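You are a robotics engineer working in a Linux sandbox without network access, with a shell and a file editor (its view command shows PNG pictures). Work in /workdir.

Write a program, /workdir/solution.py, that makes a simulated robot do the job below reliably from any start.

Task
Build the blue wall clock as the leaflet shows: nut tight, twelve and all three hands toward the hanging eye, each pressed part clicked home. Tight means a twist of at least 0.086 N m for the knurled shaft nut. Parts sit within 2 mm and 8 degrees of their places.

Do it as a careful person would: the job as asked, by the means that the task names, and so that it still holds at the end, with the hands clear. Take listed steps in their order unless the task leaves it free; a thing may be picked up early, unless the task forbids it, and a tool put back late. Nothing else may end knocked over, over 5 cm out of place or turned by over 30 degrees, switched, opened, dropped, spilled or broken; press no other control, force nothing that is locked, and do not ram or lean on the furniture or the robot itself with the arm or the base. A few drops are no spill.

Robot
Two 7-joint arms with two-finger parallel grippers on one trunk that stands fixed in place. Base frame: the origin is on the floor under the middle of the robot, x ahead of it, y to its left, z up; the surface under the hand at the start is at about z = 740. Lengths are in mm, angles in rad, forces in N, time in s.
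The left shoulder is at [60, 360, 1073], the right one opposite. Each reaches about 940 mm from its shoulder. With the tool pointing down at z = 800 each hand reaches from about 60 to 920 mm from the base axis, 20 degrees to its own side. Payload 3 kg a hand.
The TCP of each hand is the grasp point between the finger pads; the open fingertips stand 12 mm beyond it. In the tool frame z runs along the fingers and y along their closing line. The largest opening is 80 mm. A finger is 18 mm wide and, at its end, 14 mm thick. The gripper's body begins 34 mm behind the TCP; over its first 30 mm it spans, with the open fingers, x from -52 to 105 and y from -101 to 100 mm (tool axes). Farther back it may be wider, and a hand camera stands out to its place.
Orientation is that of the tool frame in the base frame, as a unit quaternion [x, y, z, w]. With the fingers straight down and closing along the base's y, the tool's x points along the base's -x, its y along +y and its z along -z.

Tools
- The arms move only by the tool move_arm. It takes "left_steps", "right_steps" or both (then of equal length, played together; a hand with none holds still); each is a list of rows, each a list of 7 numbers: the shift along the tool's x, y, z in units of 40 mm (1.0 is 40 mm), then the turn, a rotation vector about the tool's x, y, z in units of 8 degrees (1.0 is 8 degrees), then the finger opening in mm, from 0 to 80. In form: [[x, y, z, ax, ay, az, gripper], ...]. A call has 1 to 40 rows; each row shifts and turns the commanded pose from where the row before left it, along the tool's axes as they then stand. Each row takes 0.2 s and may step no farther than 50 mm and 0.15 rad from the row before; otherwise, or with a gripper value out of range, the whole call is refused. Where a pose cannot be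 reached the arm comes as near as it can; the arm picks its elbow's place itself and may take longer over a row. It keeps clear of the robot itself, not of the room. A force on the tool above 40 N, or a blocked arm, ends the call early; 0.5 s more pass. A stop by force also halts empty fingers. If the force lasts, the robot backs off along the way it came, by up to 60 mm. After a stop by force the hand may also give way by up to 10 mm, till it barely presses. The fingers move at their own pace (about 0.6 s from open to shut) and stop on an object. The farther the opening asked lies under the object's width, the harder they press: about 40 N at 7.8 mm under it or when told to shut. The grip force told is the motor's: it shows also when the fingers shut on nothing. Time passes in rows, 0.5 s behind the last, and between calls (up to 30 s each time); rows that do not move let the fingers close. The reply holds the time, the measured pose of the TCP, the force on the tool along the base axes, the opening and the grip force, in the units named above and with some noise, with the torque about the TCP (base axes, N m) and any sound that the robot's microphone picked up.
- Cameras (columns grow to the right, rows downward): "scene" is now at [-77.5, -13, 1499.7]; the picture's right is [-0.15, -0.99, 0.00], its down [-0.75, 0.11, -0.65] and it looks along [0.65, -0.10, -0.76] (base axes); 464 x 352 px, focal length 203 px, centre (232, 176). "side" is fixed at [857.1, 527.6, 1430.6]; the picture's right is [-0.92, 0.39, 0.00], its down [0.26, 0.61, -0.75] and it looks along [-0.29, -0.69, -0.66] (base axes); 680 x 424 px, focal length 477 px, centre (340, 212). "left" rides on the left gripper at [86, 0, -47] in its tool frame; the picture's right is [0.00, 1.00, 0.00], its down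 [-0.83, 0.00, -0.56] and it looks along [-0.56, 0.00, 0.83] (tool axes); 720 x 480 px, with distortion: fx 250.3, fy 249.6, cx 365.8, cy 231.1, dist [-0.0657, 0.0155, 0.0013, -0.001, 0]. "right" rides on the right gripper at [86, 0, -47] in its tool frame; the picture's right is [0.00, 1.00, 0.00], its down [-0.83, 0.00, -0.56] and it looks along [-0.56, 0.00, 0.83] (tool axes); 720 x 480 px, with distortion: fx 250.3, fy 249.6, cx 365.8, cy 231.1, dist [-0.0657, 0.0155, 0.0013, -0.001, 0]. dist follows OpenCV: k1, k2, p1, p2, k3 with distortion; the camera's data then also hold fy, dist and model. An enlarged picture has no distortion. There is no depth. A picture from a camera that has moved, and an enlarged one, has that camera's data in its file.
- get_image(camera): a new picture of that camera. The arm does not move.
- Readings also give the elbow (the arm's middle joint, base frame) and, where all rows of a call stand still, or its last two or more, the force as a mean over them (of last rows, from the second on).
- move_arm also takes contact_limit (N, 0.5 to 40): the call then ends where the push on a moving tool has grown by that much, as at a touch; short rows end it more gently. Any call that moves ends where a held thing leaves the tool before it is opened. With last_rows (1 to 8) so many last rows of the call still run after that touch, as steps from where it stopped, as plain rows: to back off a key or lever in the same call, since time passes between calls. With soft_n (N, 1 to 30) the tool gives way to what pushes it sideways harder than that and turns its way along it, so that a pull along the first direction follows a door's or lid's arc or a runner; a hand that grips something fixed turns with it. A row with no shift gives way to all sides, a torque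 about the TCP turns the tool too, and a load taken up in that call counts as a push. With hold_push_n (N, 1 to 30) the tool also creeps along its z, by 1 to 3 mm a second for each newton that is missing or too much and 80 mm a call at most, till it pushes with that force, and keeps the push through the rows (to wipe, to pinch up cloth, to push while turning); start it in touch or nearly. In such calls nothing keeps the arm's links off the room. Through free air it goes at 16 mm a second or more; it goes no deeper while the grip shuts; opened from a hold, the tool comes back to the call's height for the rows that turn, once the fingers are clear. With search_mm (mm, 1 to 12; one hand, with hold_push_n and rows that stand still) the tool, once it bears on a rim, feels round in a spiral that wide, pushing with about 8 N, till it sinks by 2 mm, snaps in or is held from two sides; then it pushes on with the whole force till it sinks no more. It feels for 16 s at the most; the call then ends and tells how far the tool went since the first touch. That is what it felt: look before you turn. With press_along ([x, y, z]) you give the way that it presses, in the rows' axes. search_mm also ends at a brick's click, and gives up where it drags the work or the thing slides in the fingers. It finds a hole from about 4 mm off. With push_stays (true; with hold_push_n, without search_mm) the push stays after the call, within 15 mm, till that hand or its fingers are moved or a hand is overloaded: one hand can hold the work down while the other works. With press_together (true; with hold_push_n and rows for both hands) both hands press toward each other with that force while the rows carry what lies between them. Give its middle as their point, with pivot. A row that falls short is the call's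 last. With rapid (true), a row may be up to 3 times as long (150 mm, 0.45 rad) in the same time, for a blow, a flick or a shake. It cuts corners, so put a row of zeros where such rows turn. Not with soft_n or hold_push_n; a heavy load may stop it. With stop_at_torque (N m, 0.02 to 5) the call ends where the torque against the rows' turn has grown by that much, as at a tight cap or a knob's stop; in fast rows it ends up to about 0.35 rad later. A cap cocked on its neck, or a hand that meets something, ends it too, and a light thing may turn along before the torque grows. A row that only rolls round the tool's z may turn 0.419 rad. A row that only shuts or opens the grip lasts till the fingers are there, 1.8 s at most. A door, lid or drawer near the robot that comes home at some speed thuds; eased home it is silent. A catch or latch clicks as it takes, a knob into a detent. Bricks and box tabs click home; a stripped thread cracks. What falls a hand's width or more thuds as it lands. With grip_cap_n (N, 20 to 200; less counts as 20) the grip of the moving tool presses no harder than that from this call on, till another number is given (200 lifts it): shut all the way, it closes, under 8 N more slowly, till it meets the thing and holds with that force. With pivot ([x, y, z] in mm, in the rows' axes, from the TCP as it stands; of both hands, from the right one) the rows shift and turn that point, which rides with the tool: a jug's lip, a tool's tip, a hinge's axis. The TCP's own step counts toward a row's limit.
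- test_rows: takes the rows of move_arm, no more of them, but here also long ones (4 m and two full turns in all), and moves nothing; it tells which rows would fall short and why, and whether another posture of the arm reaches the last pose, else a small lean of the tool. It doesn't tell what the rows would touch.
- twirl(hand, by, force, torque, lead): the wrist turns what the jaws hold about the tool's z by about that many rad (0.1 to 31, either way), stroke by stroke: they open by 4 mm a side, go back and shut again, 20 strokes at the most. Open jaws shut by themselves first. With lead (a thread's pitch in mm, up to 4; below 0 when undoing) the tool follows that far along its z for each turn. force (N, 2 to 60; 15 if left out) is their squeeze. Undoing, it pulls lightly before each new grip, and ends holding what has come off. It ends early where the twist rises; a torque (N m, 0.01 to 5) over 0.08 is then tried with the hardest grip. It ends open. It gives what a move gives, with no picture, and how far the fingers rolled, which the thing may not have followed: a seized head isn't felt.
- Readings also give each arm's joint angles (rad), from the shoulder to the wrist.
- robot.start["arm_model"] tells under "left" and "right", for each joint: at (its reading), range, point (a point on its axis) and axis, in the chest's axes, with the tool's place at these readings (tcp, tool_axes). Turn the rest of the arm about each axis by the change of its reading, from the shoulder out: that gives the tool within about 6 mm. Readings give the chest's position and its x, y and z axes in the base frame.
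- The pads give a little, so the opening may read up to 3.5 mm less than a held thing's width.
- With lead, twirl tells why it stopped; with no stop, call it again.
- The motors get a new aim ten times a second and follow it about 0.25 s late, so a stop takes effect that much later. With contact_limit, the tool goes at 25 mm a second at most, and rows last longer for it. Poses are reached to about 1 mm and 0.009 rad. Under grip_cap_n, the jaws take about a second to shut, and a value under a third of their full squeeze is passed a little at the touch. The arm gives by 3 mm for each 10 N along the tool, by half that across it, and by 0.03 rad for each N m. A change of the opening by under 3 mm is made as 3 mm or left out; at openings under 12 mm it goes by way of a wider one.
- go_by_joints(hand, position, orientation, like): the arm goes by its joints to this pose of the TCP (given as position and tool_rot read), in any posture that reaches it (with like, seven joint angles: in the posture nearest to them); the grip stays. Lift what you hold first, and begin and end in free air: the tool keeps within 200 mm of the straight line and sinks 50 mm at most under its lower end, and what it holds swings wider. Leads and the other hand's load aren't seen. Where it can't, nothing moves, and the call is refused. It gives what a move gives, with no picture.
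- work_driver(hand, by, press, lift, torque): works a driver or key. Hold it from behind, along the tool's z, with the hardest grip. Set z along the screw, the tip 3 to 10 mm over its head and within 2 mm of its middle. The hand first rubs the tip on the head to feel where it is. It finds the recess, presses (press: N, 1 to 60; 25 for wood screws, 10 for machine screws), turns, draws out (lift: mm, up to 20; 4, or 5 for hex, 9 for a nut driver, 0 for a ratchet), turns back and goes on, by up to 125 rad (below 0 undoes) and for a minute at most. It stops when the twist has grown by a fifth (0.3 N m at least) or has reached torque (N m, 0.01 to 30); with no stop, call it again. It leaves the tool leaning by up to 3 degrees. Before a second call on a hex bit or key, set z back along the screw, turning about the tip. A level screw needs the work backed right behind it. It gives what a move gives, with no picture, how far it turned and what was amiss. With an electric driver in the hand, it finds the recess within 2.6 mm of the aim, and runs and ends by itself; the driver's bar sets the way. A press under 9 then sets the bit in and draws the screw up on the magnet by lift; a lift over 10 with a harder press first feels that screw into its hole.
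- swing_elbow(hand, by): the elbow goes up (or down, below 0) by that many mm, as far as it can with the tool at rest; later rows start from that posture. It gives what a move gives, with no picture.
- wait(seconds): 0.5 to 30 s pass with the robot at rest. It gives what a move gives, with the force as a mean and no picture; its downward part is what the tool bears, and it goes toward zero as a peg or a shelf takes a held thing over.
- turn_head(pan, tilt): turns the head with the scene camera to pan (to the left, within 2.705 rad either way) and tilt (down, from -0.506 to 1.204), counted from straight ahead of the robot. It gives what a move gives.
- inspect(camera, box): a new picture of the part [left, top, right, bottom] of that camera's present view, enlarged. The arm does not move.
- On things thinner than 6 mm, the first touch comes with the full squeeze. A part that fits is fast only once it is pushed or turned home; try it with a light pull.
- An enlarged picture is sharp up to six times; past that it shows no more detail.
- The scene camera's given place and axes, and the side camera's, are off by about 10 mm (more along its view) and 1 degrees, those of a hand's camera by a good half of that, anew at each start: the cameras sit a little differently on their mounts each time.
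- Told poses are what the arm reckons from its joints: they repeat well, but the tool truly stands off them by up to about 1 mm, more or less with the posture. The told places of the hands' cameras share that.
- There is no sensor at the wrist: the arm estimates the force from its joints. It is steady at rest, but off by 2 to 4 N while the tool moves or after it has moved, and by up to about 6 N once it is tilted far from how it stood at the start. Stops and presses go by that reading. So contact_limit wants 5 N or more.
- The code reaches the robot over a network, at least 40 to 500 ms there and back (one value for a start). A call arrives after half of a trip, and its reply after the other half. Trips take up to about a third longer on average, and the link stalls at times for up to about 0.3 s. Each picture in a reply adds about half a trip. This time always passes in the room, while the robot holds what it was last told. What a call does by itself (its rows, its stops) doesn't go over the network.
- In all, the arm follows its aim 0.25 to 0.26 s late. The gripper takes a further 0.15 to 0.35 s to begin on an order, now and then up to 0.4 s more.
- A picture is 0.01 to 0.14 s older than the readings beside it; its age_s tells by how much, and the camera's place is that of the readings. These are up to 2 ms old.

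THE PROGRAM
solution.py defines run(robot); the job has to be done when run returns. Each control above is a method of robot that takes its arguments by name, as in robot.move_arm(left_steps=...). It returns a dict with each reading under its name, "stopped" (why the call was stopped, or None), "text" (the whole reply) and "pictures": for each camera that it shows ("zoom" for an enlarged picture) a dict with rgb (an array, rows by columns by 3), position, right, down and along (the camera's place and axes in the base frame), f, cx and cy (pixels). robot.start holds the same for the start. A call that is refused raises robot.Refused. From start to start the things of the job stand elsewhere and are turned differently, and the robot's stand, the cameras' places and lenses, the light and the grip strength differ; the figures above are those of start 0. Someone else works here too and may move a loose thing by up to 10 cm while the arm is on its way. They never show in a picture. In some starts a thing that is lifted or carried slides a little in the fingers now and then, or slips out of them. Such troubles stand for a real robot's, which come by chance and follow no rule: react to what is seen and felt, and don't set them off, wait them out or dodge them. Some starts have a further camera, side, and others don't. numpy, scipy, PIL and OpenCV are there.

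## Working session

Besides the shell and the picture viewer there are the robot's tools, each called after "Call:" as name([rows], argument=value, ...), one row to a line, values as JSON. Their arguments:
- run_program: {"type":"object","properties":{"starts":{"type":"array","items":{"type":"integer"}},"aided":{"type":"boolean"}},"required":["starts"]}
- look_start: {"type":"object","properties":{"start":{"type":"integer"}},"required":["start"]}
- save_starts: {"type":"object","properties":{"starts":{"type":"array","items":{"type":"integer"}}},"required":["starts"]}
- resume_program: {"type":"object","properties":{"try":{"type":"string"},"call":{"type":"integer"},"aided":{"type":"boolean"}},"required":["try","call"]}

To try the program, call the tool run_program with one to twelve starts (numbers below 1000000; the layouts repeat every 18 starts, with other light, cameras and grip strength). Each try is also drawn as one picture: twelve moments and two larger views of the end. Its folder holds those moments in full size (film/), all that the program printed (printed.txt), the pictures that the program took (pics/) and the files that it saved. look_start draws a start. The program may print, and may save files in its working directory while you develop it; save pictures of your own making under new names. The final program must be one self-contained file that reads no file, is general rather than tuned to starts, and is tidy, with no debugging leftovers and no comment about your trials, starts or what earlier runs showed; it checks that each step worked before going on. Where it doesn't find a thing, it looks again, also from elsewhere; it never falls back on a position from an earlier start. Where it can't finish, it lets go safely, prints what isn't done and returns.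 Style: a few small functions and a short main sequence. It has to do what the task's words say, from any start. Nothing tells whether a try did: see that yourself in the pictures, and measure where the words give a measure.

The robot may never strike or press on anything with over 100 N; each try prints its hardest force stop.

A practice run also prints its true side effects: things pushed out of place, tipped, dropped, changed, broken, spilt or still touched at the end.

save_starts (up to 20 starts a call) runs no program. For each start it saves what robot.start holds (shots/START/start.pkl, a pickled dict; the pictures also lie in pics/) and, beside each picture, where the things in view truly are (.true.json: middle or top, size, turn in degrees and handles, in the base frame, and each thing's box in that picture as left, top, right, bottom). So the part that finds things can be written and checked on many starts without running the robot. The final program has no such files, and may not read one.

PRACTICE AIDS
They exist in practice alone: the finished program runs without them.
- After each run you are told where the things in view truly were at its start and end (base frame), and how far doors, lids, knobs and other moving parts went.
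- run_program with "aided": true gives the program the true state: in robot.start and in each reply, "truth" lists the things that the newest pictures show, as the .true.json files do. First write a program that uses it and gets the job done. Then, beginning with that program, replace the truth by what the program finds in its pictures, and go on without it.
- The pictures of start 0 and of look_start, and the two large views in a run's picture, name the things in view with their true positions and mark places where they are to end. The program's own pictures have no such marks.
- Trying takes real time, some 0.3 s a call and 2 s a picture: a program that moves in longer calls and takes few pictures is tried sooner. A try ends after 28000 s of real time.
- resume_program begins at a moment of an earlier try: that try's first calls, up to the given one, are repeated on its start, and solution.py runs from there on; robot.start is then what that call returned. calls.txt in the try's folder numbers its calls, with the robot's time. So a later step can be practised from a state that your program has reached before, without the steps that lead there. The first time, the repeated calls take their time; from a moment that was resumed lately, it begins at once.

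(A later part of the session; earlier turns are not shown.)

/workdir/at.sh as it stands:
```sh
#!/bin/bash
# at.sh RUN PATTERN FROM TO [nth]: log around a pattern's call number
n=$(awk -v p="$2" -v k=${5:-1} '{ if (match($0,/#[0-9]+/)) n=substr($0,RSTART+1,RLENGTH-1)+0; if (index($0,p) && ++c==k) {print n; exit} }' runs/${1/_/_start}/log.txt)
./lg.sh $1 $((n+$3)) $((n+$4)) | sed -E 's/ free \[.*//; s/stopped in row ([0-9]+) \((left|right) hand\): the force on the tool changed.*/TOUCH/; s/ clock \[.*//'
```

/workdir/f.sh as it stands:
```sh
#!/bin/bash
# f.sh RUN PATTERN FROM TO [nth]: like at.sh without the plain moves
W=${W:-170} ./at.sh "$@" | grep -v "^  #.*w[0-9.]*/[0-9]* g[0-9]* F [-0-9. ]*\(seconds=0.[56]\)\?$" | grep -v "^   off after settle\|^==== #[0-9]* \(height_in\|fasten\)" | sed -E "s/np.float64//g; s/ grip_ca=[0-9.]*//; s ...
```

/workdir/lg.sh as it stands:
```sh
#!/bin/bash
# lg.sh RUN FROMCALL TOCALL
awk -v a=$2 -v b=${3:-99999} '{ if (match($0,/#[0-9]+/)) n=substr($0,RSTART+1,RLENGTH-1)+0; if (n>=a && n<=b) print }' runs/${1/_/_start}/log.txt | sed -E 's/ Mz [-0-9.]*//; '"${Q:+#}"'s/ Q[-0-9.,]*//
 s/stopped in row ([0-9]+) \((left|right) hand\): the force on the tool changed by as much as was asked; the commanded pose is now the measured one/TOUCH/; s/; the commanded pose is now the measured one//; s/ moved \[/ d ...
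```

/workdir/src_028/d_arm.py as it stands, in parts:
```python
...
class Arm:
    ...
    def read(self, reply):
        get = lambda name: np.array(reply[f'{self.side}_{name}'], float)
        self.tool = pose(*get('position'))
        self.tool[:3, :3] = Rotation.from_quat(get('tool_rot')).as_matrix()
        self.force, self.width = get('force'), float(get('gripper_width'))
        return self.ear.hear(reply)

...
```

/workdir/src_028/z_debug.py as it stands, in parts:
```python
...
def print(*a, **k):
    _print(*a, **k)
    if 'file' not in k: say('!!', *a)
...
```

Call:
run_program(starts=[604,605,606,607,608,609,610,611,612,613,614,615], aided=true)

```text
start 604: the program ran to its end; ended at 733 s after 602 calls; force stops 1, the hardest at 332 N; side effects: none; picture: runs/028_start604/film.png
truly, at the start (base frame, mm): wooden clock case middle [799.0, 23.0, 751.0], turned -91.0 degrees; rubber shaft washer middle [606.0, 294.0, 760.0], turned -105.0 degrees; blue dial pan middle [804.0, 201.0, 760.0], turned -119.0 degrees; brass shaft washer middle [592.0, 241.0, 760.0], turned -105.0 degrees; quartz clock movement middle [637.0, -2.0, 759.0], turned 165.0 degrees; clock battery middle [553.0, 270.0, 756.0], turned -83.0 degrees; knurled shaft nut middle [577.0, 188.0, 762.0], turned -105.0 degrees; hour stud middle [590.0, -81.0, 761.0], turned -91.0 degrees; hour stud middle [546.0, -80.0, 761.0], turned -91.0 degrees; hour stud middle [590.0, -125.0, 761.0], turned -91.0 degrees; hour stud middle [546.0, -124.0, 761.0], turned -91.0 degrees; short clock hand middle [560.0, -178.0, 760.0], turned -91.0 degrees; long clock hand middle [568.0, -233.0, 760.0], turned -91.0 degrees; sweep hand middle [563.0, -288.0, 761.0],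 turned -91.0 degrees; glazed clock bezel middle [792.0, -224.0, 747.0], turned -46.0 degrees; hands board middle [567.0, -193.0, 750.0], turned -91.0 degrees
truly, at the end (base frame, mm): wooden clock case middle [789.0, -83.0, 757.0], turned -59.0 degrees; rubber shaft washer middle [760.0, -49.0, 751.0], turned -175.0 degrees; blue dial pan middle [817.0, 237.0, 760.0], turned -132.0 degrees; brass shaft washer middle [593.0, 239.0, 760.0], turned -105.0 degrees; quartz clock movement middle [782.0, -88.0, 769.0], turned -59.0 degrees; clock battery middle [761.0, -100.0, 759.0], turned -59.0 degrees; knurled shaft nut middle [579.0, 186.0, 762.0], turned -105.0 degrees; hour stud middle [593.0, -81.0, 761.0], turned -89.0 degrees; hour stud middle [549.0, -82.0, 761.0], turned -89.0 degrees; hour stud middle [594.0, -125.0, 761.0], turned -89.0 degrees; hour stud middle [550.0, -126.0, 761.0], turned -89.0 degrees; short clock hand middle [566.0, -178.0, 760.0], turned -89.0 degrees; long clock hand middle [575.0, -233.0, 760.0], turned -89.0 degrees; sweep hand middle [573.0, -288.0, 761.0], turned -89.0 degrees; glazed clock bezel middle [792.0, -224.0, 747.0], turned -46.0 degrees; damaged dark wheel middle [670.0, -470.0, 787.0], turned -90.0 degrees
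rubber washer: it has left the fingers
rubber washer: it has left the fingers
rubber washer: it is not seen in its seat
rubber washer: the fingers do not get down beside it
rubber washer: the fingers do not get down beside it
rubber washer: it is not where it was
rubber washer: it is not where it was
Stopped: the rubber washer is not to be seen. Not done: rubber washer, dial, brass washer, nut, stud at 12, stud at 3, stud at 6, stud at 9, short hand, long hand, sweep hand, bezel

start 605: the program ran to its end; ended at 3146 s after 2098 calls; force stops 0; side effects: none; picture: runs/028_start605/film.png
truly, at the start (base frame, mm): wooden clock case middle [765.0, 64.0, 751.0], turned -86.0 degrees; rubber shaft washer middle [547.0, 230.0, 760.0], turned -80.0 degrees; blue dial pan middle [761.0, 248.0, 760.0], turned -94.0 degrees; brass shaft washer middle [556.0, 176.0, 760.0], turned -80.0 degrees; quartz clock movement middle [543.0, -3.0, 759.0], turned -135.0 degrees; clock battery middle [595.0, 170.0, 756.0], turned -90.0 degrees; knurled shaft nut middle [566.0, 122.0, 762.0], turned -80.0 degrees; hour stud middle [569.0, -92.0, 761.0], turned -87.0 degrees; hour stud middle [526.0, -95.0, 761.0], turned -87.0 degrees; hour stud middle [572.0, -136.0, 761.0], turned -87.0 degrees; hour stud middle [528.0, -139.0, 761.0], turned -87.0 degrees; short clock hand middle [545.0, -191.0, 760.0], turned -87.0 degrees; long clock hand middle [557.0, -245.0, 760.0], turned -87.0 degrees; sweep hand middle [556.0, -300.0, 761.0], turned -87.0 degrees; glazed clock bezel middle [736.0, -150.0, 747.0], turned -41.0 degrees; washer board middle [549.0, 220.0, 750.0], turned -80.0 degrees
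truly, at the end (base frame, mm): wooden clock case middle [769.0, 66.0, 751.0], turned -94.0 degrees; rubber shaft washer middle [756.0, 67.0, 763.0], turned -91.0 degrees; blue dial pan middle [755.0, 67.0, 772.0], turned -94.0 degrees; brass shaft washer middle [755.0, 67.0, 766.0], turned 47.0 degrees; quartz clock movement middle [761.0, 66.0, 764.0], turned -94.0 degrees; clock battery middle [737.0, 68.0, 754.0], turned -95.0 degrees; knurled shaft nut middle [755.0, 67.0, 769.0], turned -133.0 degrees; hour stud middle [569.0, -92.0, 761.0], turned -87.0 degrees; hour stud middle [526.0, -95.0, 761.0], turned -87.0 degrees; hour stud middle [572.0, -136.0, 761.0], turned -87.0 degrees; hour stud middle [528.0, -139.0, 761.0], turned -87.0 degrees; short clock hand middle [545.0, -191.0, 760.0], turned -87.0 degrees; long clock hand middle [557.0, -245.0, 760.0], turned -87.0 degrees; sweep hand middle [556.0, -300.0, 761.0], turned -87.0 degrees; glazed clock bezel middle [736.0, -150.0, 747.0], turned -41.0 degrees; damaged dark wheel middle [620.0, -470.0, 787.0], turned -90.0 degrees
nut: it slides over the thread, so it is upside down
nut: it has left the fingers
nut: it does not get tight
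nut: it does not get tight
nut: it does not get tight
nut: it does not get tight
nut: it does not get tight
nut: it does not get tight
nut: it does not get tight
nut: it is not where it was
nut: it is not where it was
Stopped: the nut is not fast in its place. Not done: nut, stud at 12, stud at 3, stud at 6, stud at 9, short hand, long hand, sweep hand, bezel

start 606: the program ran to its end; ended at 1157 s after 722 calls; force stops 13, the hardest at 40 N; side effects: none; picture: runs/028_start606/film.png
truly, at the start (base frame, mm): wooden clock case middle [607.0, 100.0, 751.0], turned -76.0 degrees; rubber shaft washer middle [418.0, 299.0, 760.0], turned -88.0 degrees; blue dial pan middle [610.0, 314.0, 760.0], turned -72.0 degrees; brass shaft washer middle [421.0, 244.0, 760.0], turned -88.0 degrees; quartz clock movement middle [412.0, 58.0, 759.0], turned -92.0 degrees; clock battery middle [374.0, 274.0, 756.0], turned 109.0 degrees; knurled shaft nut middle [423.0, 189.0, 762.0], turned -88.0 degrees; hour stud middle [392.0, -21.0, 761.0], turned -90.0 degrees; hour stud middle [348.0, -21.0, 761.0], turned -90.0 degrees; hour stud middle [392.0, -65.0, 761.0], turned -90.0 degrees; hour stud middle [348.0, -65.0, 761.0], turned -90.0 degrees; short clock hand middle [362.0, -118.0, 760.0], turned -90.0 degrees; long clock hand middle [371.0, -173.0, 760.0], turned -90.0 degrees; sweep hand middle [367.0, -228.0, 761.0], turned -90.0 degrees; glazed clock bezel middle [522.0, -114.0, 747.0], turned -94.0 degrees; dial rest middle [610.0, 314.0, 746.0], turned -72.0 degrees
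truly, at the end (base frame, mm): 
rubber washer: injected
rubber washer: the fingers do not get down beside it
rubber washer: the right arm did not get through
rubber washer: the left arm did not get through
rubber washer: the fingers do not get down beside it
rubber washer: the fingers do not get down beside it
rubber washer: the fingers do not get down beside it
rubber washer: the fingers do not get down beside it
rubber washer: the fingers do not get down beside it
rubber washer: the fingers do not get down beside it
rubber washer: the left arm did not get through
Stopped: the rubber washer is not fast in its place. Not done: rubber washer, dial, brass washer, nut, stud at 12, stud at 3, stud at 6, stud at 9, short hand, long hand, sweep hand, bezel

start 607: the program ran to its end; ended at 446 s after 360 calls; force stops 2, the hardest at 40 N; side effects: none; picture: runs/028_start607/film.png
truly, at the start (base frame, mm): wooden clock case middle [749.0, 116.0, 751.0], turned -98.0 degrees; rubber shaft washer middle [556.0, 346.0, 760.0], turned -93.0 degrees; blue dial pan middle [750.0, 366.0, 760.0], turned -101.0 degrees; brass shaft washer middle [553.0, 291.0, 760.0], turned -93.0 degrees; quartz clock movement middle [584.0, 133.0, 759.0], turned -107.0 degrees; clock battery middle [601.0, 507.0, 747.0], turned -140.0 degrees; knurled shaft nut middle [551.0, 236.0, 762.0], turned -93.0 degrees; hour stud middle [596.0, 44.0, 761.0], turned -102.0 degrees; hour stud middle [553.0, 53.0, 761.0], turned -102.0 degrees; hour stud middle [587.0, 1.0, 761.0], turned -102.0 degrees; hour stud middle [544.0, 10.0, 761.0], turned -102.0 degrees; short clock hand middle [547.0, -45.0, 760.0], turned -102.0 degrees; long clock hand middle [544.0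, -100.0, 760.0], turned -102.0 degrees; sweep hand middle [529.0, -153.0, 761.0], turned -102.0 degrees; glazed clock bezel middle [738.0, -78.0, 747.0], turned 75.0 degrees; washer board middle [555.0, 336.0, 750.0], turned -93.0 degrees
truly, at the end (base frame, mm): 
rubber washer: injected
rubber washer: the fingers do not get down beside it
rubber washer: the fingers do not get down beside it
Stopped: the rubber washer is not to be seen. Not done: rubber washer, dial, brass washer, nut, stud at 12, stud at 3, stud at 6, stud at 9, short hand, long hand, sweep hand, bezel

start 608: the program ran to its end; ended at 894 s after 691 calls; force stops 0; side effects: none; picture: runs/028_start608/film.png
truly, at the start (base frame, mm): wooden clock case middle [726.0, 147.0, 751.0], turned -80.0 degrees; rubber shaft washer middle [538.0, 376.0, 760.0], turned -83.0 degrees; blue dial pan middle [719.0, 362.0, 760.0], turned -82.0 degrees; brass shaft washer middle [545.0, 322.0, 760.0], turned -83.0 degrees; quartz clock movement middle [568.0, 159.0, 759.0], turned 147.0 degrees; clock battery middle [604.0, 460.0, 747.0], turned -176.0 degrees; knurled shaft nut middle [552.0, 267.0, 762.0], turned -83.0 degrees; hour stud middle [561.0, 25.0, 761.0], turned -95.0 degrees; hour stud middle [518.0, 29.0, 761.0], turned -95.0 degrees; hour stud middle [558.0, -19.0, 761.0], turned -95.0 degrees; hour stud middle [514.0, -15.0, 761.0], turned -95.0 degrees; short clock hand middle [524.0, -69.0, 760.0], turned -95.0 degrees; long clock hand middle [529.0, -125.0, 760.0], turned -95.0 degrees; sweep hand middle [521.0, -179.0, 761.0], turned -95.0 degrees; glazed clock bezel middle [763.0, -111.0, 747.0], turned 162.0 degrees; washer board middle [539.0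, 367.0, 750.0], turned -83.0 degrees
truly, at the end (base frame, mm): wooden clock case middle [733.0, 146.0, 751.0], turned -82.0 degrees; rubber shaft washer middle [705.0, 185.0, 746.0], turned 123.0 degrees; blue dial pan middle [719.0, 362.0, 760.0], turned -82.0 degrees; brass shaft washer middle [545.0, 322.0, 760.0], turned -83.0 degrees; quartz clock movement middle [725.0, 144.0, 764.0], turned -82.0 degrees; clock battery middle [701.0, 141.0, 755.0], turned -81.0 degrees; knurled shaft nut middle [552.0, 267.0, 762.0], turned -83.0 degrees; hour stud middle [561.0, 25.0, 761.0], turned -95.0 degrees; hour stud middle [518.0, 29.0, 761.0], turned -95.0 degrees; hour stud middle [558.0, -19.0, 761.0], turned -95.0 degrees; hour stud middle [514.0, -15.0, 761.0], turned -95.0 degrees; short clock hand middle [524.0, -69.0, 760.0], turned -95.0 degrees; long clock hand middle [529.0, -125.0, 760.0], turned -95.0 degrees; sweep hand middle [521.0, -179.0, 761.0], turned -95.0 degrees; glazed clock bezel middle [763.0, -111.0, 747.0], turned 162.0 degrees; knurled pillar nut middle [685.0, -473.0, 827.0], turned -90.0 degrees
rubber washer: injected
rubber washer: it is not seen in its seat
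rubber washer: the fingers do not get down beside it
rubber washer: the fingers do not get down beside it
rubber washer: the fingers do not get down beside it
rubber washer: the fingers do not get down beside it
rubber washer: the fingers do not get down beside it
rubber washer: the fingers do not get down beside it
rubber washer: the fingers do not get down beside it
rubber washer: the fingers do not get down beside it
rubber washer: the fingers do not get down beside it
Stopped: the rubber washer is not fast in its place. Not done: rubber washer, dial, brass washer, nut, stud at 12, stud at 3, stud at 6, stud at 9, short hand, long hand, sweep hand, bezel

start 609: the program ran to its end; ended at 2225 s after 1494 calls; force stops 2, the hardest at 40 N; side effects: none; picture: runs/028_start609/film.png
truly, at the start (base frame, mm): wooden clock case middle [639.0, -44.0, 751.0], turned -88.0 degrees; rubber shaft washer middle [458.0, 231.0, 760.0], turned -91.0 degrees; blue dial pan middle [605.0, 178.0, 760.0], turned -83.0 degrees; brass shaft washer middle [457.0, 176.0, 760.0], turned -91.0 degrees; quartz clock movement middle [430.0, -7.0, 759.0], turned -138.0 degrees; clock battery middle [559.0, 321.0, 747.0], turned 39.0 degrees; knurled shaft nut middle [456.0, 121.0, 762.0], turned -91.0 degrees; hour stud middle [469.0, -115.0, 761.0], turned -82.0 degrees; hour stud middle [426.0, -121.0, 761.0], turned -82.0 degrees; hour stud middle [475.0, -158.0, 761.0], turned -82.0 degrees; hour stud middle [432.0, -165.0, 761.0], turned -82.0 degrees; short clock hand middle [454.0, -215.0, 760.0], turned -82.0 degrees; long clock hand middle [470.0, -268.0, 760.0], turned -82.0 degrees; sweep hand middle [475.0, -323.0, 761.0], turned -82.0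 degrees; glazed clock bezel middle [730.0, -269.0, 747.0], turned 84.0 degrees; dial rest middle [605.0, 178.0, 746.0], turned -83.0 degrees
truly, at the end (base frame, mm): wooden clock case middle [637.0, -46.0, 751.0], turned -89.0 degrees; rubber shaft washer middle [623.0, -47.0, 763.0], turned -120.0 degrees; blue dial pan middle [623.0, -46.0, 772.0], turned -89.0 degrees; brass shaft washer middle [623.0, -46.0, 766.0], turned -106.0 degrees; quartz clock movement middle [628.0, -46.0, 764.0], turned -89.0 degrees; clock battery middle [604.0, -47.0, 755.0], turned -89.0 degrees; knurled shaft nut middle [623.0, -46.0, 769.0], turned -144.0 degrees; hour stud middle [572.0, -47.0, 766.0], turned -121.0 degrees; hour stud middle [624.0, -97.0, 766.0], turned -161.0 degrees; hour stud middle [622.0, 5.0, 766.0], turned -21.0 degrees; hour stud middle [540.0, 142.0, 744.0], turned -157.0 degrees; short clock hand middle [638.0, -46.0, 775.0], turned -88.0 degrees; long clock hand middle [646.0, -46.0, 778.0], turned -89.0 degrees; sweep hand middle [643.0, -46.0, 782.0], turned -89.0 degrees; glazed clock bezel middle [623.0, -46.0, 782.0], turned 91.0 degrees; knurled pillar nut middle [585.0, -573.0, 827.0], turned -90.0 degrees
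nut: injected
stud at 12: injected
stud at 12: it is not seen in its seat
stud at 12: it is not where it was
stud at 12: it is not where it was
stud at 12: it is not where it was
stud at 12: it is not where it was
stud at 12: the fingers do not get down beside it
stud at 12: the fingers did not close on it
stud at 12: the fingers did not close on it
stud at 12: the fingers did not close on it
stud at 12: the fingers did not close on it
GAVE UP stud at 12 the stud at 12 is not fast in its place
stud at 3: it is not where it was
stud at 3: injected
stud at 6: injected
short hand: it is not where it was
short hand: it is not where it was
short hand: injected
long hand: the fingers did not close on it
long hand: the fingers did not close on it
long hand: the fingers did not close on it
long hand: the fingers do not get down beside it
long hand: the fingers do not get down beside it
sweep hand: it is not where it was
The clock is built.

start 610: the program ran to its end; ended at 1268 s after 716 calls; force stops 5, the hardest at 40 N; side effects: none; picture: runs/028_start610/film.png
truly, at the start (base frame, mm): wooden clock case middle [563.0, 166.0, 751.0], turned 93.0 degrees; rubber shaft washer middle [410.0, 324.0, 760.0], turned -90.0 degrees; blue dial pan middle [566.0, 345.0, 760.0], turned -97.0 degrees; brass shaft washer middle [410.0, 269.0, 760.0], turned -90.0 degrees; quartz clock movement middle [403.0, 84.0, 759.0], turned -87.0 degrees; clock battery middle [332.0, 238.0, 747.0], turned 108.0 degrees; knurled shaft nut middle [410.0, 214.0, 762.0], turned -90.0 degrees; hour stud middle [416.0, -3.0, 761.0], turned -94.0 degrees; hour stud middle [372.0, 0.0, 761.0], turned -94.0 degrees; hour stud middle [413.0, -46.0, 761.0], turned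 -94.0 degrees; hour stud middle [369.0, -43.0, 761.0], turned -94.0 degrees; short clock hand middle [380.0, -97.0, 760.0], turned -94.0 degrees; long clock hand middle [385.0, -153.0, 760.0], turned -94.0 degrees; sweep hand middle [378.0, -207.0, 761.0], turned -94.0 degrees; glazed clock bezel middle [600.0, -56.0, 747.0], turned 110.0 degrees; hands board middle [386.0, -113.0, 750.0], turned -94.0 degrees
truly, at the end (base frame, mm): wooden clock case middle [571.0, 164.0, 751.0], turned 103.0 degrees; rubber shaft washer middle [559.0, 200.0, 751.0], turned 55.0 degrees; blue dial pan middle [566.0, 345.0, 760.0], turned -97.0 degrees; brass shaft washer middle [410.0, 269.0, 760.0], turned -90.0 degrees; quartz clock movement middle [579.0, 166.0, 764.0], turned 103.0 degrees; clock battery middle [602.0, 172.0, 754.0], turned 103.0 degrees; knurled shaft nut middle [410.0, 214.0, 762.0], turned -90.0 degrees; hour stud middle [416.0, -3.0, 761.0], turned -94.0 degrees; hour stud middle [372.0, 0.0, 761.0], turned -94.0 degrees; hour stud middle [413.0, -46.0, 761.0], turned -94.0 degrees; hour stud middle [369.0, -43.0, 761.0], turned -94.0 degrees; short clock hand middle [380.0, -97.0, 760.0], turned -94.0 degrees; long clock hand middle [385.0, -153.0, 760.0], turned -94.0 degrees; sweep hand middle [378.0, -207.0, 761.0], turned -94.0 degrees; glazed clock bezel middle [600.0, -56.0, 747.0], turned 110.0 degrees; knurled pillar nut middle [535.0, -473.0, 827.0], turned -90.0 degrees
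rubber washer: injected
rubber washer: it is not seen in its seat
rubber washer: the fingers do not get down beside it
rubber washer: the fingers do not get down beside it
rubber washer: the fingers do not get down beside it
rubber washer: the fingers do not get down beside it
rubber washer: the fingers do not get down beside it
rubber washer: the fingers do not get down beside it
rubber washer: the fingers do not get down beside it
rubber washer: the fingers do not get down beside it
rubber washer: the fingers do not get down beside it
Stopped: the rubber washer is not fast in its place. Not done: rubber washer, dial, brass washer, nut, stud at 12, stud at 3, stud at 6, stud at 9, short hand, long hand, sweep hand, bezel

start 611: the program ran to its end; ended at 905 s after 641 calls; force stops 1, the hardest at 40 N; side effects: none; picture: runs/028_start611/film.png
truly, at the start (base frame, mm): wooden clock case middle [741.0, 108.0, 751.0], turned -89.0 degrees; rubber shaft washer middle [543.0, 352.0, 760.0], turned -98.0 degrees; blue dial pan middle [725.0, 303.0, 760.0], turned -99.0 degrees; brass shaft washer middle [535.0, 297.0, 760.0], turned -98.0 degrees; quartz clock movement middle [562.0, 145.0, 759.0], turned 38.0 degrees; clock battery middle [482.0, 390.0, 753.0], turned -10.0 degrees; knurled shaft nut middle [528.0, 243.0, 762.0], turned -98.0 degrees; hour stud middle [597.0, 52.0, 761.0], turned -87.0 degrees; hour stud middle [553.0, 49.0, 761.0], turned -87.0 degrees; hour stud middle [599.0, 8.0, 761.0], turned -87.0 degrees; hour stud middle [555.0, 5.0, 761.0], turned -87.0 degrees; short clock hand middle [573.0, -47.0, 760.0], turned -87.0 degrees; long clock hand middle [585.0, -101.0, 760.0], turned -87.0 degrees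; sweep hand middle [584.0, -156.0, 761.0], turned -87.0 degrees; glazed clock bezel middle [758.0, -148.0, 747.0], turned -169.0 degrees; washer board middle [542.0, 342.0, 750.0], turned -98.0 degrees
truly, at the end (base frame, mm): wooden clock case middle [723.0, 113.0, 751.0], turned -91.0 degrees; rubber shaft washer middle [709.0, 113.0, 763.0], turned -111.0 degrees; blue dial pan middle [709.0, 113.0, 772.0], turned -91.0 degrees; brass shaft washer middle [710.0, 113.0, 766.0], turned -118.0 degrees; quartz clock movement middle [715.0, 113.0, 764.0], turned -91.0 degrees; clock battery middle [691.0, 114.0, 754.0], turned -91.0 degrees; knurled shaft nut middle [710.0, 113.0, 769.0], turned 18.0 degrees; hour stud middle [597.0, 52.0, 761.0], turned -87.0 degrees; hour stud middle [553.0, 49.0, 761.0], turned -87.0 degrees; hour stud middle [599.0, 8.0, 761.0], turned -87.0 degrees; hour stud middle [555.0, 5.0, 761.0], turned -87.0 degrees; short clock hand middle [573.0, -47.0, 760.0], turned -87.0 degrees; long clock hand middle [585.0, -101.0, 760.0], turned -87.0 degrees; sweep hand middle [584.0, -156.0, 761.0], turned -87.0 degrees; glazed clock bezel middle [758.0, -148.0, 747.0], turned -169.0 degrees; knurled pillar nut middle [685.0, -473.0, 827.0], turned -90.0 degrees
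flip failed it has left the fingers
nut: it is not where it was
nut: it did not go in
nut: it did not go in
nut: it did not go in
nut: it is not seen in its seat
nut: it slides over the thread, so it is upside down
nut: it is not where it was
nut: the fingers did not close on it
nut: the fingers did not close on it
nut: the fingers did not close on it
nut: the fingers did not close on it
Stopped: the nut is not fast in its place. Not done: nut, stud at 12, stud at 3, stud at 6, stud at 9, short hand, long hand, sweep hand, bezel

start 612: the program ran to its end; ended at 1581 s after 1067 calls; force stops 0; side effects: none; picture: runs/028_start612/film.png
truly, at the start (base frame, mm): wooden clock case middle [750.0, -16.0, 751.0], turned -106.0 degrees; rubber shaft washer middle [560.0, 171.0, 760.0], turned -90.0 degrees; blue dial pan middle [715.0, 158.0, 760.0], turned -83.0 degrees; brass shaft washer middle [561.0, 116.0, 760.0], turned -90.0 degrees; quartz clock movement middle [579.0, -30.0, 759.0], turned 17.0 degrees; clock battery middle [458.0, 83.0, 747.0], turned -90.0 degrees; knurled shaft nut middle [561.0, 61.0, 762.0], turned -90.0 degrees; hour stud middle [554.0, -120.0, 761.0], turned -79.0 degrees; hour stud middle [510.0, -129.0, 761.0], turned -79.0 degrees; hour stud middle [562.0, -164.0, 761.0], turned -79.0 degrees; hour stud middle [519.0, -172.0, 761.0], turned -79.0 degrees; short clock hand middle [544.0, -221.0, 760.0], turned -79.0 degrees; long clock hand middle [563.0, -274.0, 760.0], turned -79.0 degrees; sweep hand middle [571.0, -328.0, 761.0], turned -79.0 degrees; glazed clock bezel middle [724.0, -310.0, 747.0], turned -89.0 degrees; hands board middle [554.0, -235.0, 750.0], turned -79.0 degrees
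truly, at the end (base frame, mm): wooden clock case middle [714.0, -39.0, 751.0], turned -107.0 degrees; rubber shaft washer middle [701.0, -35.0, 763.0], turned -107.0 degrees; blue dial pan middle [701.0, -35.0, 772.0], turned -107.0 degrees; brass shaft washer middle [702.0, -36.0, 766.0], turned -94.0 degrees; quartz clock movement middle [706.0, -37.0, 764.0], turned -107.0 degrees; clock battery middle [683.0, -30.0, 754.0], turned -107.0 degrees; knurled shaft nut middle [701.0, -35.0, 769.0], turned -124.0 degrees; hour stud middle [653.0, -20.0, 767.0], turned -12.0 degrees; hour stud middle [686.0, -84.0, 766.0], turned -36.0 degrees; hour stud middle [716.0, 14.0, 766.0], turned -21.0 degrees; hour stud middle [750.0, -50.0, 766.0], turned 14.0 degrees; short clock hand middle [715.0, -40.0, 775.0], turned -108.0 degrees; long clock hand middle [724.0, -42.0, 778.0], turned -107.0 degrees; sweep hand middle [720.0, -41.0, 782.0], turned -107.0 degrees; glazed clock bezel middle [701.0, -35.0, 782.0], turned -107.0 degrees; damaged dark wheel middle [620.0, -520.0, 787.0], turned -90.0 degrees
movement: injected
stud at 12: injected
stud at 6: injected
stud at 6: it is not seen in its seat
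stud at 6: the fingers do not get down beside it
stud at 6: the fingers do not get down beside it
stud at 6: the fingers do not get down beside it
stud at 6: the fingers do not get down beside it
stud at 6: the fingers do not get down beside it
stud at 6: the fingers do not get down beside it
stud at 6: the fingers do not get down beside it
stud at 6: the fingers do not get down beside it
stud at 6: the fingers do not get down beside it
GAVE UP stud at 6 the stud at 6 is not fast in its place
short hand: injected
short hand: it is not seen in its seat
The clock is built.

start 613: the program ran to its end; ended at 4763 s after 2497 calls; force stops 0; side effects: none; picture: runs/028_start613/film.png
truly, at the start (base frame, mm): wooden clock case middle [644.0, 10.0, 751.0], turned -83.0 degrees; rubber shaft washer middle [464.0, 222.0, 760.0], turned -88.0 degrees; blue dial pan middle [636.0, 198.0, 760.0], turned -78.0 degrees; brass shaft washer middle [466.0, 167.0, 760.0], turned -88.0 degrees; quartz clock movement middle [478.0, 29.0, 759.0], turned -87.0 degrees; clock battery middle [416.0, 348.0, 754.0], turned 90.0 degrees; knurled shaft nut middle [468.0, 112.0, 762.0], turned -88.0 degrees; hour stud middle [498.0, -48.0, 761.0], turned -95.0 degrees; hour stud middle [454.0, -44.0, 761.0], turned -95.0 degrees; hour stud middle [494.0, -92.0, 761.0], turned -95.0 degrees; hour stud middle [450.0, -88.0, 761.0], turned -95.0 degrees; short clock hand middle [460.0, -142.0, 760.0], turned -95.0 degrees; long clock hand middle [464.0, -198.0, 760.0], turned -95.0 degrees; sweep hand middle [456.0, -252.0, 761.0], turned -95.0 degrees; glazed clock bezel middle [649.0, -227.0, 747.0], turned 120.0 degrees; hands board middle [466.0, -158.0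, 750.0], turned -95.0 degrees
truly, at the end (base frame, mm): wooden clock case middle [703.0, 60.0, 751.0], turned -97.0 degrees; rubber shaft washer middle [690.0, 62.0, 763.0], turned -133.0 degrees; blue dial pan middle [690.0, 62.0, 772.0], turned -97.0 degrees; brass shaft washer middle [690.0, 61.0, 766.0], turned -63.0 degrees; quartz clock movement middle [695.0, 61.0, 764.0], turned -97.0 degrees; clock battery middle [671.0, 63.0, 754.0], turned -97.0 degrees; knurled shaft nut middle [690.0, 61.0, 769.0], turned 87.0 degrees; hour stud middle [498.0, -48.0, 761.0], turned -95.0 degrees; hour stud middle [454.0, -44.0, 761.0], turned -95.0 degrees; hour stud middle [494.0, -92.0, 761.0], turned -95.0 degrees; hour stud middle [450.0, -88.0, 761.0], turned -95.0 degrees; short clock hand middle [460.0, -142.0, 760.0], turned -95.0 degrees; long clock hand middle [464.0, -198.0, 760.0], turned -95.0 degrees; sweep hand middle [456.0, -252.0, 761.0], turned -95.0 degrees; glazed clock bezel middle [649.0, -227.0, 747.0], turned 120.0 degrees; knurled pillar nut middle [585.0, -573.0, 827.0], turned -90.0 degrees
rubber washer: injected
rubber washer: it has left the fingers
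nut: it slides over the thread, so it is upside down
nut: it has left the fingers
nut: it does not get tight
nut: it does not get tight
nut: it does not get tight
nut: it does not get tight
nut: it does not get tight
nut: it does not get tight
nut: it does not get tight
nut: it does not get tight
nut: it does not get tight
Stopped: the nut is not fast in its place. Not done: nut, stud at 12, stud at 3, stud at 6, stud at 9, short hand, long hand, sweep hand, bezel

start 614: the program ran to its end; ended at 967 s after 770 calls; force stops 3, the hardest at 40 N; side effects: none; picture: runs/028_start614/film.png
truly, at the start (base frame, mm): wooden clock case middle [674.0, 212.0, 751.0], turned 85.0 degrees; rubber shaft washer middle [480.0, 388.0, 760.0], turned -97.0 degrees; blue dial pan middle [717.0, 404.0, 760.0], turned -78.0 degrees; brass shaft washer middle [473.0, 333.0, 760.0], turned -97.0 degrees; quartz clock movement middle [482.0, 185.0, 759.0], turned 7.0 degrees; clock battery middle [567.0, 469.0, 747.0], turned 160.0 degrees; knurled shaft nut middle [466.0, 279.0, 762.0], turned -97.0 degrees; hour stud middle [507.0, 83.0, 761.0], turned -86.0 degrees; hour stud middle [463.0, 79.0, 761.0], turned -86.0 degrees; hour stud middle [511.0, 39.0, 761.0], turned -86.0 degrees; hour stud middle [467.0, 35.0, 761.0], turned -86.0 degrees; short clock hand middle [486.0, -16.0, 760.0], turned -86.0 degrees; long clock hand middle [499.0, -71.0, 760.0], turned -86.0 degrees; sweep hand middle [500.0, -126.0, 761.0], turned -86.0 degrees; glazed clock bezel middle [678.0, -28.0, 747.0], turned 81.0 degrees; washer board middle [478.0, 378.0, 750.0], turned -97.0 degrees
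truly, at the end (base frame, mm): wooden clock case middle [685.0, 135.0, 751.0], turned 94.0 degrees; rubber shaft washer middle [650.0, 152.0, 746.0], turned -52.0 degrees; blue dial pan middle [717.0, 404.0, 760.0], turned -78.0 degrees; brass shaft washer middle [473.0, 333.0, 760.0], turned -97.0 degrees; quartz clock movement middle [694.0, 135.0, 764.0], turned 94.0 degrees; clock battery middle [717.0, 137.0, 754.0], turned 94.0 degrees; knurled shaft nut middle [466.0, 279.0, 762.0], turned -97.0 degrees; hour stud middle [507.0, 83.0, 761.0], turned -86.0 degrees; hour stud middle [463.0, 79.0, 761.0], turned -86.0 degrees; hour stud middle [511.0, 39.0, 761.0], turned -86.0 degrees; hour stud middle [467.0, 35.0, 761.0], turned -86.0 degrees; short clock hand middle [486.0, -16.0, 760.0], turned -86.0 degrees; long clock hand middle [499.0, -71.0, 760.0], turned -86.0 degrees; sweep hand middle [500.0, -126.0, 761.0], turned -86.0 degrees; glazed clock bezel middle [678.0, -28.0, 747.0], turned 81.0 degrees; train bridge middle [635.0, -510.0, 818.0], turned -90.0 degrees
movement: injected
battery: injected
rubber washer: injected
rubber washer: it is not seen in its seat
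rubber washer: it is not where it was
rubber washer: the fingers do not get down beside it
rubber washer: the fingers do not get down beside it
rubber washer: the fingers do not get down beside it
rubber washer: the fingers do not get down beside it
rubber washer: the fingers do not get down beside it
rubber washer: the fingers do not get down beside it
rubber washer: the fingers do not get down beside it
rubber washer: the fingers do not get down beside it
Stopped: the rubber washer is not fast in its place. Not done: rubber washer, dial, brass washer, nut, stud at 12, stud at 3, stud at 6, stud at 9, short hand, long hand, sweep hand, bezel

start 615: the program ran to its end; ended at 896 s after 744 calls; force stops 1, the hardest at 40 N; side effects: none; picture: runs/028_start615/film.png
truly, at the start (base frame, mm): wooden clock case middle [571.0, 8.0, 751.0], turned -94.0 degrees; rubber shaft washer middle [407.0, 195.0, 760.0], turned -90.0 degrees; blue dial pan middle [556.0, 197.0, 760.0], turned -81.0 degrees; brass shaft washer middle [407.0, 140.0, 760.0], turned -90.0 degrees; quartz clock movement middle [407.0, -16.0, 759.0], turned 170.0 degrees; clock battery middle [321.0, 297.0, 747.0], turned 7.0 degrees; knurled shaft nut middle [407.0, 85.0, 762.0], turned -90.0 degrees; hour stud middle [393.0, -142.0, 761.0], turned -78.0 degrees; hour stud middle [350.0, -151.0, 761.0], turned -78.0 degrees; hour stud middle [402.0, -185.0, 761.0], turned -78.0 degrees; hour stud middle [359.0, -194.0, 761.0], turned -78.0 degrees; short clock hand middle [384.0, -243.0, 760.0], turned -78.0 degrees; long clock hand middle [404.0, -295.0, 760.0], turned -78.0 degrees; sweep hand middle [412.0, -350.0, 761.0], turned -78.0 degrees; glazed clock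 bezel middle [568.0, -237.0, 747.0], turned -92.0 degrees; hands board middle [394.0, -256.0, 750.0], turned -78.0 degrees
truly, at the end (base frame, mm): wooden clock case middle [569.0, 10.0, 751.0], turned -95.0 degrees; rubber shaft washer middle [555.0, 11.0, 763.0], turned -101.0 degrees; blue dial pan middle [555.0, 11.0, 772.0], turned -95.0 degrees; brass shaft washer middle [555.0, 11.0, 766.0], turned -97.0 degrees; quartz clock movement middle [560.0, 10.0, 764.0], turned -95.0 degrees; clock battery middle [536.0, 12.0, 755.0], turned -93.0 degrees; knurled shaft nut middle [555.0, 11.0, 769.0], turned -112.0 degrees; hour stud middle [504.0, 15.0, 766.0], turned -21.0 degrees; hour stud middle [559.0, 62.0, 766.0], turned -111.0 degrees; hour stud middle [551.0, -40.0, 766.0], turned -113.0 degrees; hour stud middle [606.0, 7.0, 766.0], turned -23.0 degrees; short clock hand middle [570.0, 10.0, 775.0], turned -95.0 degrees; long clock hand middle [578.0, 9.0, 778.0], turned -95.0 degrees; sweep hand middle [575.0, 9.0, 782.0], turned -95.0 degrees; glazed clock bezel middle [555.0, 11.0, 782.0], turned -94.0 degrees; damaged dark wheel middle [470.0, -520.0, 787.0], turned -90.0 degrees
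battery: injected
stud at 3: injected
stud at 6: injected
long hand: injected
The clock is built.
```

```bash
cd /workdir
grep -n "passed its limit" runs/028_start604/log.txt | cut -c1-420; grep -E "^TRIAL|^!!" runs/028_start604/log.txt | tr '\n' ';'; echo; n=$(grep "passed its limit" runs/028_start604/log.txt | head -1 | grep -o "#[0-9]*" | head -1 | tr -d '#'); W=200 ./lg.sh 028_604 $((n-22)) $((n+5))
```

```text
490:  #423 t528.8 l [787.00 98.90 868.30 | -90.3 -4.0 11.3] w10.1/0 g0 F -0.7 -2.9 2.7 Mz 0.06 Q0.1,0.9,0.3,1.4,-0.3,0.7,-1.1 hold_pu=5 | stopped in row 3 (left hand): the force on the tool passed its limit at 332 N (the readings are from after the stop); the commanded pose is now the measured one
!! rubber washer: it has left the fingers;!! rubber washer: it has left the fingers;!! rubber washer: it is not seen in its seat;!! rubber washer: the fingers do not get down beside it;!! rubber washer: the fingers do not get down beside it;!! rubber washer: it is not where it was;!! rubber washer: it is not where it was;!! Stopped: the rubber washer is not to be seen. Not done: rubber washer, dial, brass washer, nut, stud at 12, stud at 3, stud at 6, stud at 9, short hand, long hand, sweep hand, bezel;
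  #401 l [754.3 105.0 790.5 | -90.1] w14.4/0 g0 F -0.6 -1.6 -0.9
  #402 l [752.7 105.0 772.8 | -90.0] w0.0/0 g18 F -0.9 0.6 -0.4
  #403 l [753.5 105.1 769.5 | -90.1] w0.0/0 g17 F 0.4 0.8 -0.5
  #404 l [753.6 105.3 759.5 | -90.1] w0.0/0 g17 F -0.3 0.3 -0.4 contact=6 | stopped in row 8 (left hand): the force on the tool changed by as much as was asked; the commanded pose now lies on the row'
  #405 l [747.8 105.6 759.4 | -90.0] w0.0/0 g18 F 3.3 1.2 4.5 hold_pu=5
  #406 l [747.8 105.6 759.4 | -90.0] w0.0/0 g18 F 3.0 1.3 4.6
  #407 l [746.6 105.5 759.5 | -89.9 0.2 0.5] w0.0/0 g17 F 1.3 0.7 3.9
  #408 l [745.9 105.4 802.3 | -90.0] w0.0/0 g17 F -0.4 -0.1 -0.7
  #409 l [779.7 71.6 840.9 | -0.0] w79.7/80 g0 F 0.1 1.0 -0.6
see#410 see_clock movement [747.93 59.01 744.9 | -83.8] q0.94 d[0.03 -0.56 -0.14 | 0.1]
  #411 l [659.1 139.7 1010.6 | 0.0 14.9 0.2] w79.7/80 g0 F 2.8 -0.8 0.3
likely#412 rubber washer r130 [(0.63, 743, 106)]
see#413 seek rubber washer [751.35 106.15 744.45 | 0.0 -0.5 -0.3] q0.9 d[8.1 -0.01 -15.55 | 0.0 -0.5 -0.3]
  #414 l [796.3 110.8 811.4 | 0.1] w79.7/80 g0 F 0.7 -0.5 0.6
see#415 sight_up rubber washer [750.56 105.07 746.64 | -0.0] q0.95 d[-0.77 -1.09 2.19 | -0.0]
  #416 l [720.2 105.0 812.6 | 0.1] w79.7/80 g0 F -1.4 0.4 -0.4
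see#417 sight_up rubber washer [750.95 105.29 745.43 | 0.0 -0.8 -0.0] q0.88 d[0.39 0.22 -1.21 | -0.0 -0.7 0.3]
==== #417 draw_out rubber washer clock [747.93 59.01 740.6 | -83.8]
  #418 l [740.6 104.9 788.8 | -90.4] w9.1/0 g0 F 0.8 1.1 -0.3
  #419 l [740.2 104.8 773.2 | -90.4] w0.0/0 g34 F 0.1 -1.5 1.1
  #420 l [740.1 104.9 769.7 | -90.4] w0.0/0 g34 F -2.4 -1.4 0.1
  #421 l [740.0 105.0 769.5 | -90.4] w0.0/0 g34 F -2.1 -1.5 0.5
  #422 l [739.4 105.3 759.6 | -90.4] w0.0/0 g34 F -1.3 1.9 1.0 contact=6 | stopped in row 8 (left hand): the force on the tool changed by as much as was asked; the commanded pose now lies on the row's
  #423 l [787.0 98.9 868.3 | -90.3 -4.0 11.3] w10.1/0 g0 F -0.7 -2.9 2.7 hold_pu=5 | stopped in row 3 (left hand): the force on the tool passed its limit at 332 N (the readings are from after the stop
  #424 l [784.7 102.9 857.5 | -90.0 -3.7 10.5] w0.2/0 g0 F -1.2 -1.0 -0.3
  #425 l [784.7 102.7 902.1 | -90.0 -3.7 10.4] w0.2/0 g0 F -1.4 -1.0 0.5
  #426 l [779.7 71.6 840.8 | 0.1] w79.9/80 g0 F -2.0 -1.0 0.7
see#427 see_clock movement [749.5 63.92 744.7 | -89.5] q0.14 d[-4.71 2.09 -0.2 | -5.8]
  #428 l [646.1 105.0 1011.5 | 0.1 15.1 -0.3] w79.9/80 g0 F 0.1 -0.7 0.1
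```

```bash
cd /workdir && W=170 ./f.sh 028_604 "rubber washer: it has left" -12 42 | grep -v "^likely\|truth" | head -70
```

```text
see#185 see_clock movement [743.04 53.62 744.93 | -90.5] q0.92 d[-0.23 -0.46 -0.59 | 0.0]
==== #185 grab rubber washer
see#187 sight_up rubber washer [606.49 293.93 760.17 | 180.0] q0.83 d[0.65 -0.02 0.19 | -0.0]
see#189 sight_up rubber washer [606.52 293.66 760.53 | 180.0] q1.0 d[-0.04 0.27 0.35 | 0.0]
  #192 l [606.6 293.8 766.6 | -0.1] w30.0/30 g0 F -0.3 -0.4 -0.4 contact=8
  #193 l [606.6 293.8 766.6 | -0.1] w21.1/0 g22 F -0.4 -0.4 -0.4
   grabbed [606.4 293.71 760.62 | 180.0] cost 36 left
hand#195 rubber washer [-0.22 0.02 -6.78 | -179.9 0.5 0.1] q0.89 was [-0.2 -0.11 -5.98 | -179.9]
==== #196 insert rubber washer
  #197 l [664.6 191.0 807.8 | -14.5] w0.0/0 g34 F 0.0 1.4 -0.1  | stopped in row 5 (left hand): the held thing left the tool
!! rubber washer: it has left the fingers
==== #197 recover rubber washer
see#204 seek rubber washer [636.64 240.29 750.94 | -0.0 -0.3 -2.3] q1.0 d[1.44 0.84 -9.06 | -0.0 -0.3 -2.3]
see#206 sight_up rubber washer [636.34 240.81 750.25 | -0.0 0.8 -0.7] q0.98 d[-0.3 0.54 -0.67 | 0.0 1.0 1.5]
see#208 sight_up rubber washer [636.49 240.83 750.1 | 0.0] q1.0 d[0.15 0.02 -0.15 | -0.0 -1.1 0.7]
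==== #208 draw_out rubber washer
  #213 l [636.3 240.8 763.4 | 0.2] w0.0/0 g0 F -0.3 -1.9 0.6 contact=6 | TOUCH
  #214 l [636.4 247.3 763.6 | 0.1] w0.0/0 g1 F -0.1 -3.0 4.2 hold_pu=5
see#220 seek rubber washer [637.11 242.24 752.12 | 0.2 -29.8 2.8] q1.0 d[2.73 0.41 -7.88 | 0.2 -29.8 2.8]
see#222 sight_up rubber washer [636.32 242.28 750.59 | 1.6 0.7 -0.8] q0.98 d[-1.45 -0.0 -0.93 | -0.0 30.5 -3.2]
see#224 sight_up rubber washer [635.69 242.42 750.03 | 1.6] q1.0 d[-0.62 0.17 -0.57 | -0.0 -0.8 0.8]
==== #224 draw_out rubber washer
  #229 l [636.2 242.4 763.5 | -59.9] w0.0/0 g34 F -0.8 -0.4 0.5 contact=6 | TOUCH
  #230 l [636.9 235.6 763.5 | -59.7] w0.0/0 g34 F -3.0 3.9 5.2 hold_pu=5
see#236 seek rubber washer [638.16 238.69 749.85 | -0.1 -26.6 0.7] q1.0 d[2.47 0.21 -10.15 | -0.1 -26.6 0.7]
see#238 sight_up rubber washer [637.23 238.87 750.17 | 0.2 0.5 -0.9] q0.98 d[-0.69 0.18 0.7 | -0.0 27.1 -1.5]
```

```bash
cd /workdir && for s in 606 607 608 610 614; do echo == $s; python3 - $s <<'E'
import re,sys,math
L=open(f'/workdir/runs/028_start{sys.argv[1]}/log.txt').read().split('\n')
clock=None;seen=None
for i,l in enumerate(L):
    g=re.search(r'see_clock movement \[(\S+) (\S+) (\S+) \| (\S+)',l)
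    if g: clock=[float(x) for x in g.groups()]
    g=re.search(r'sight_up rubber washer \[(\S+) (\S+) (\S+) \| (\S+) (\S+) (\S+)\]',l)
    if g: seen=[float(x) for x in g.groups()]
    if 'do not get down' in l:
        g=re.match(r'  #(\d+) t\S+ (\w) \[(\S+) (\S+) (\S+) \| (\S+) (\S+) (\S+)\] w(\S+)',[m for m in L[i-3:i] if m.startswith('  #')][-1])
        c,s=math.cos(math.radians(clock[3])),math.sin(math.radians(clock[3]))
        rel=lambda x,y:(round((x-clock[0])*c+(y-clock[1])*s,1),round(-(x-clock[0])*s+(y-clock[1])*c,1))
        print(g[1],'ring',rel(*seen[:2]),seen[2],seen[4:],'tool',rel(float(g[3]),float(g[4])),'tipz',round(float(g[5])-12-clock[2]+4.3,1),'yaw',round((float(g[6])-clock[3]+180)%360-180),g[9])
E
done
```

```text
== 606
221 ring (-45.9, -20.8) 744.72 [0.0, 0.0] tool (-44.3, -20.1) tipz 22.8 yaw -148 30.3/30
382 ring (-43.3, -20.5) 746.29 [-0.0, -0.0] tool (-47.1, -16.3) tipz 23.2 yaw 142 25.5/26
438 ring (-43.5, -19.0) 746.27 [0.0, -0.0] tool (-43.5, -16.2) tipz 23.0 yaw -89 26.3/26
496 ring (-43.0, -19.5) 746.04 [0.0, 0.0] tool (-40.7, -21.8) tipz 22.8 yaw 151 25.9/26
553 ring (-42.7, -18.5) 746.28 [0.0, 0.0] tool (-40.6, -14.0) tipz 22.8 yaw -118 25.2/26
607 ring (-43.2, -18.4) 746.25 [-0.0, -0.0] tool (-46.0, -22.8) tipz 22.9 yaw -118 24.8/26
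663 ring (-43.5, -19.0) 745.17 [0.0, 0.0] tool (-41.2, -22.0) tipz 22.8 yaw 122 24.8/26
== 607
233 ring (-37.2, -34.6) 749.92 [19.4, 7.0] tool (-38.2, -34.6) tipz 23.0 yaw -115 28.9/30
289 ring (-41.6, -29.1) 749.44 [16.1, 12.7] tool (-41.2, -29.6) tipz 22.7 yaw -117 28.9/30
== 608
241 ring (-46.0, -10.9) 745.88 [-0.0, -0.0] tool (-45.9, -10.3) tipz 23.0 yaw 93 30.0/30
296 ring (-46.7, -8.5) 745.14 [-0.0, 0.0] tool (-41.2, -10.6) tipz 22.9 yaw 156 25.5/26
351 ring (-43.5, -6.7) 746.35 [-0.0, 0.0] tool (-43.4, -6.1) tipz 23.4 yaw 110 29.6/30
406 ring (-43.1, -6.6) 745.8 [-0.0, -0.0] tool (-43.4, -6.9) tipz 23.1 yaw -115 30.0/30
462 ring (-43.0, -7.4) 746.45 [0.0, -0.0] tool (-41.4, -11.7) tipz 23.0 yaw 110 25.8/26
518 ring (-42.6, -7.2) 747.33 [-0.0, -0.0] tool (-41.5, -3.5) tipz 23.3 yaw 67 25.5/26
575 ring (-43.2, -8.6) 746.32 [-0.0, -0.0] tool (-45.8, -3.9) tipz 22.7 yaw 125 25.8/26
629 ring (-43.5, -7.5) 746.48 [-0.0, -0.0] tool (-44.0, -2.2) tipz 23.1 yaw 94 25.8/26
687 ring (-42.4, -9.4) 746.38 [0.0, -0.0] tool (-40.8, -12.9) tipz 22.6 yaw 112 25.8/26
== 610
262 ring (49.4, 16.8) 744.7 [-0.0, 0.0] tool (48.1, 17.8) tipz 23.1 yaw -67 29.7/30
317 ring (48.4, 17.3) 745.74 [-0.0, 0.0] tool (48.3, 17.3) tipz 23.1 yaw 52 30.1/30
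372 ring (48.3, 17.7) 746.05 [-0.0, 0.0] tool (48.6, 16.9) tipz 23.3 yaw 81 30.2/30
431 ring (47.5, 18.9) 745.75 [-0.0, 0.0] tool (49.7, 16.5) tipz 23.0 yaw -38 30.0/30
487 ring (47.1, 18.0) 745.79 [-0.0, -0.0] tool (48.6, 17.7) tipz 23.7 yaw 22 30.4/30
543 ring (47.4, 17.1) 746.52 [-0.0, -0.0] tool (47.2, 17.8) tipz 23.3 yaw 98 29.8/30
601 ring (47.8, 18.0) 745.79 [-0.0, -0.0] tool (53.0, 16.0) tipz 22.9 yaw -23 26.0/26
659 ring (47.4, 15.6) 746.32 [0.0, 0.0] tool (47.7, 12.3) tipz 23.0 yaw 98 25.5/26
712 ring (37.4, 17.4) 749.88 [-30.4, -2.9] tool (33.5, 16.7) tipz 23.1 yaw -169 26.4/26
== 614
365 ring (15.2, 46.8) 745.64 [-0.0, 0.0] tool (15.2, 47.4) tipz 22.4 yaw -11 29.9/30
419 ring (14.7, 47.1) 745.32 [0.0, -0.0] tool (11.2, 49.3) tipz 22.3 yaw 154 24.8/26
472 ring (15.6, 46.5) 746.1 [0.0, -0.0] tool (18.3, 43.3) tipz 22.6 yaw 138 25.0/26
526 ring (15.3, 47.0) 745.61 [-0.0, 0.0] tool (15.1, 46.8) tipz 22.2 yaw -14 29.4/30
581 ring (15.5, 46.7) 745.83 [-0.0, 0.0] tool (15.4, 46.1) tipz 22.3 yaw -15 29.9/30
646 ring (17.4, 47.3) 745.43 [-0.0, -0.0] tool (17.8, 47.4) tipz 22.3 yaw -2 29.1/30
705 ring (19.3, 47.1) 745.38 [-0.0, 0.0] tool (18.4, 46.9) tipz 22.6 yaw -2 28.7/30
766 ring (19.3, 46.9) 745.46 [-0.0, 0.0] tool (18.9, 47.2) tipz 22.3 yaw -3 28.9/30
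```

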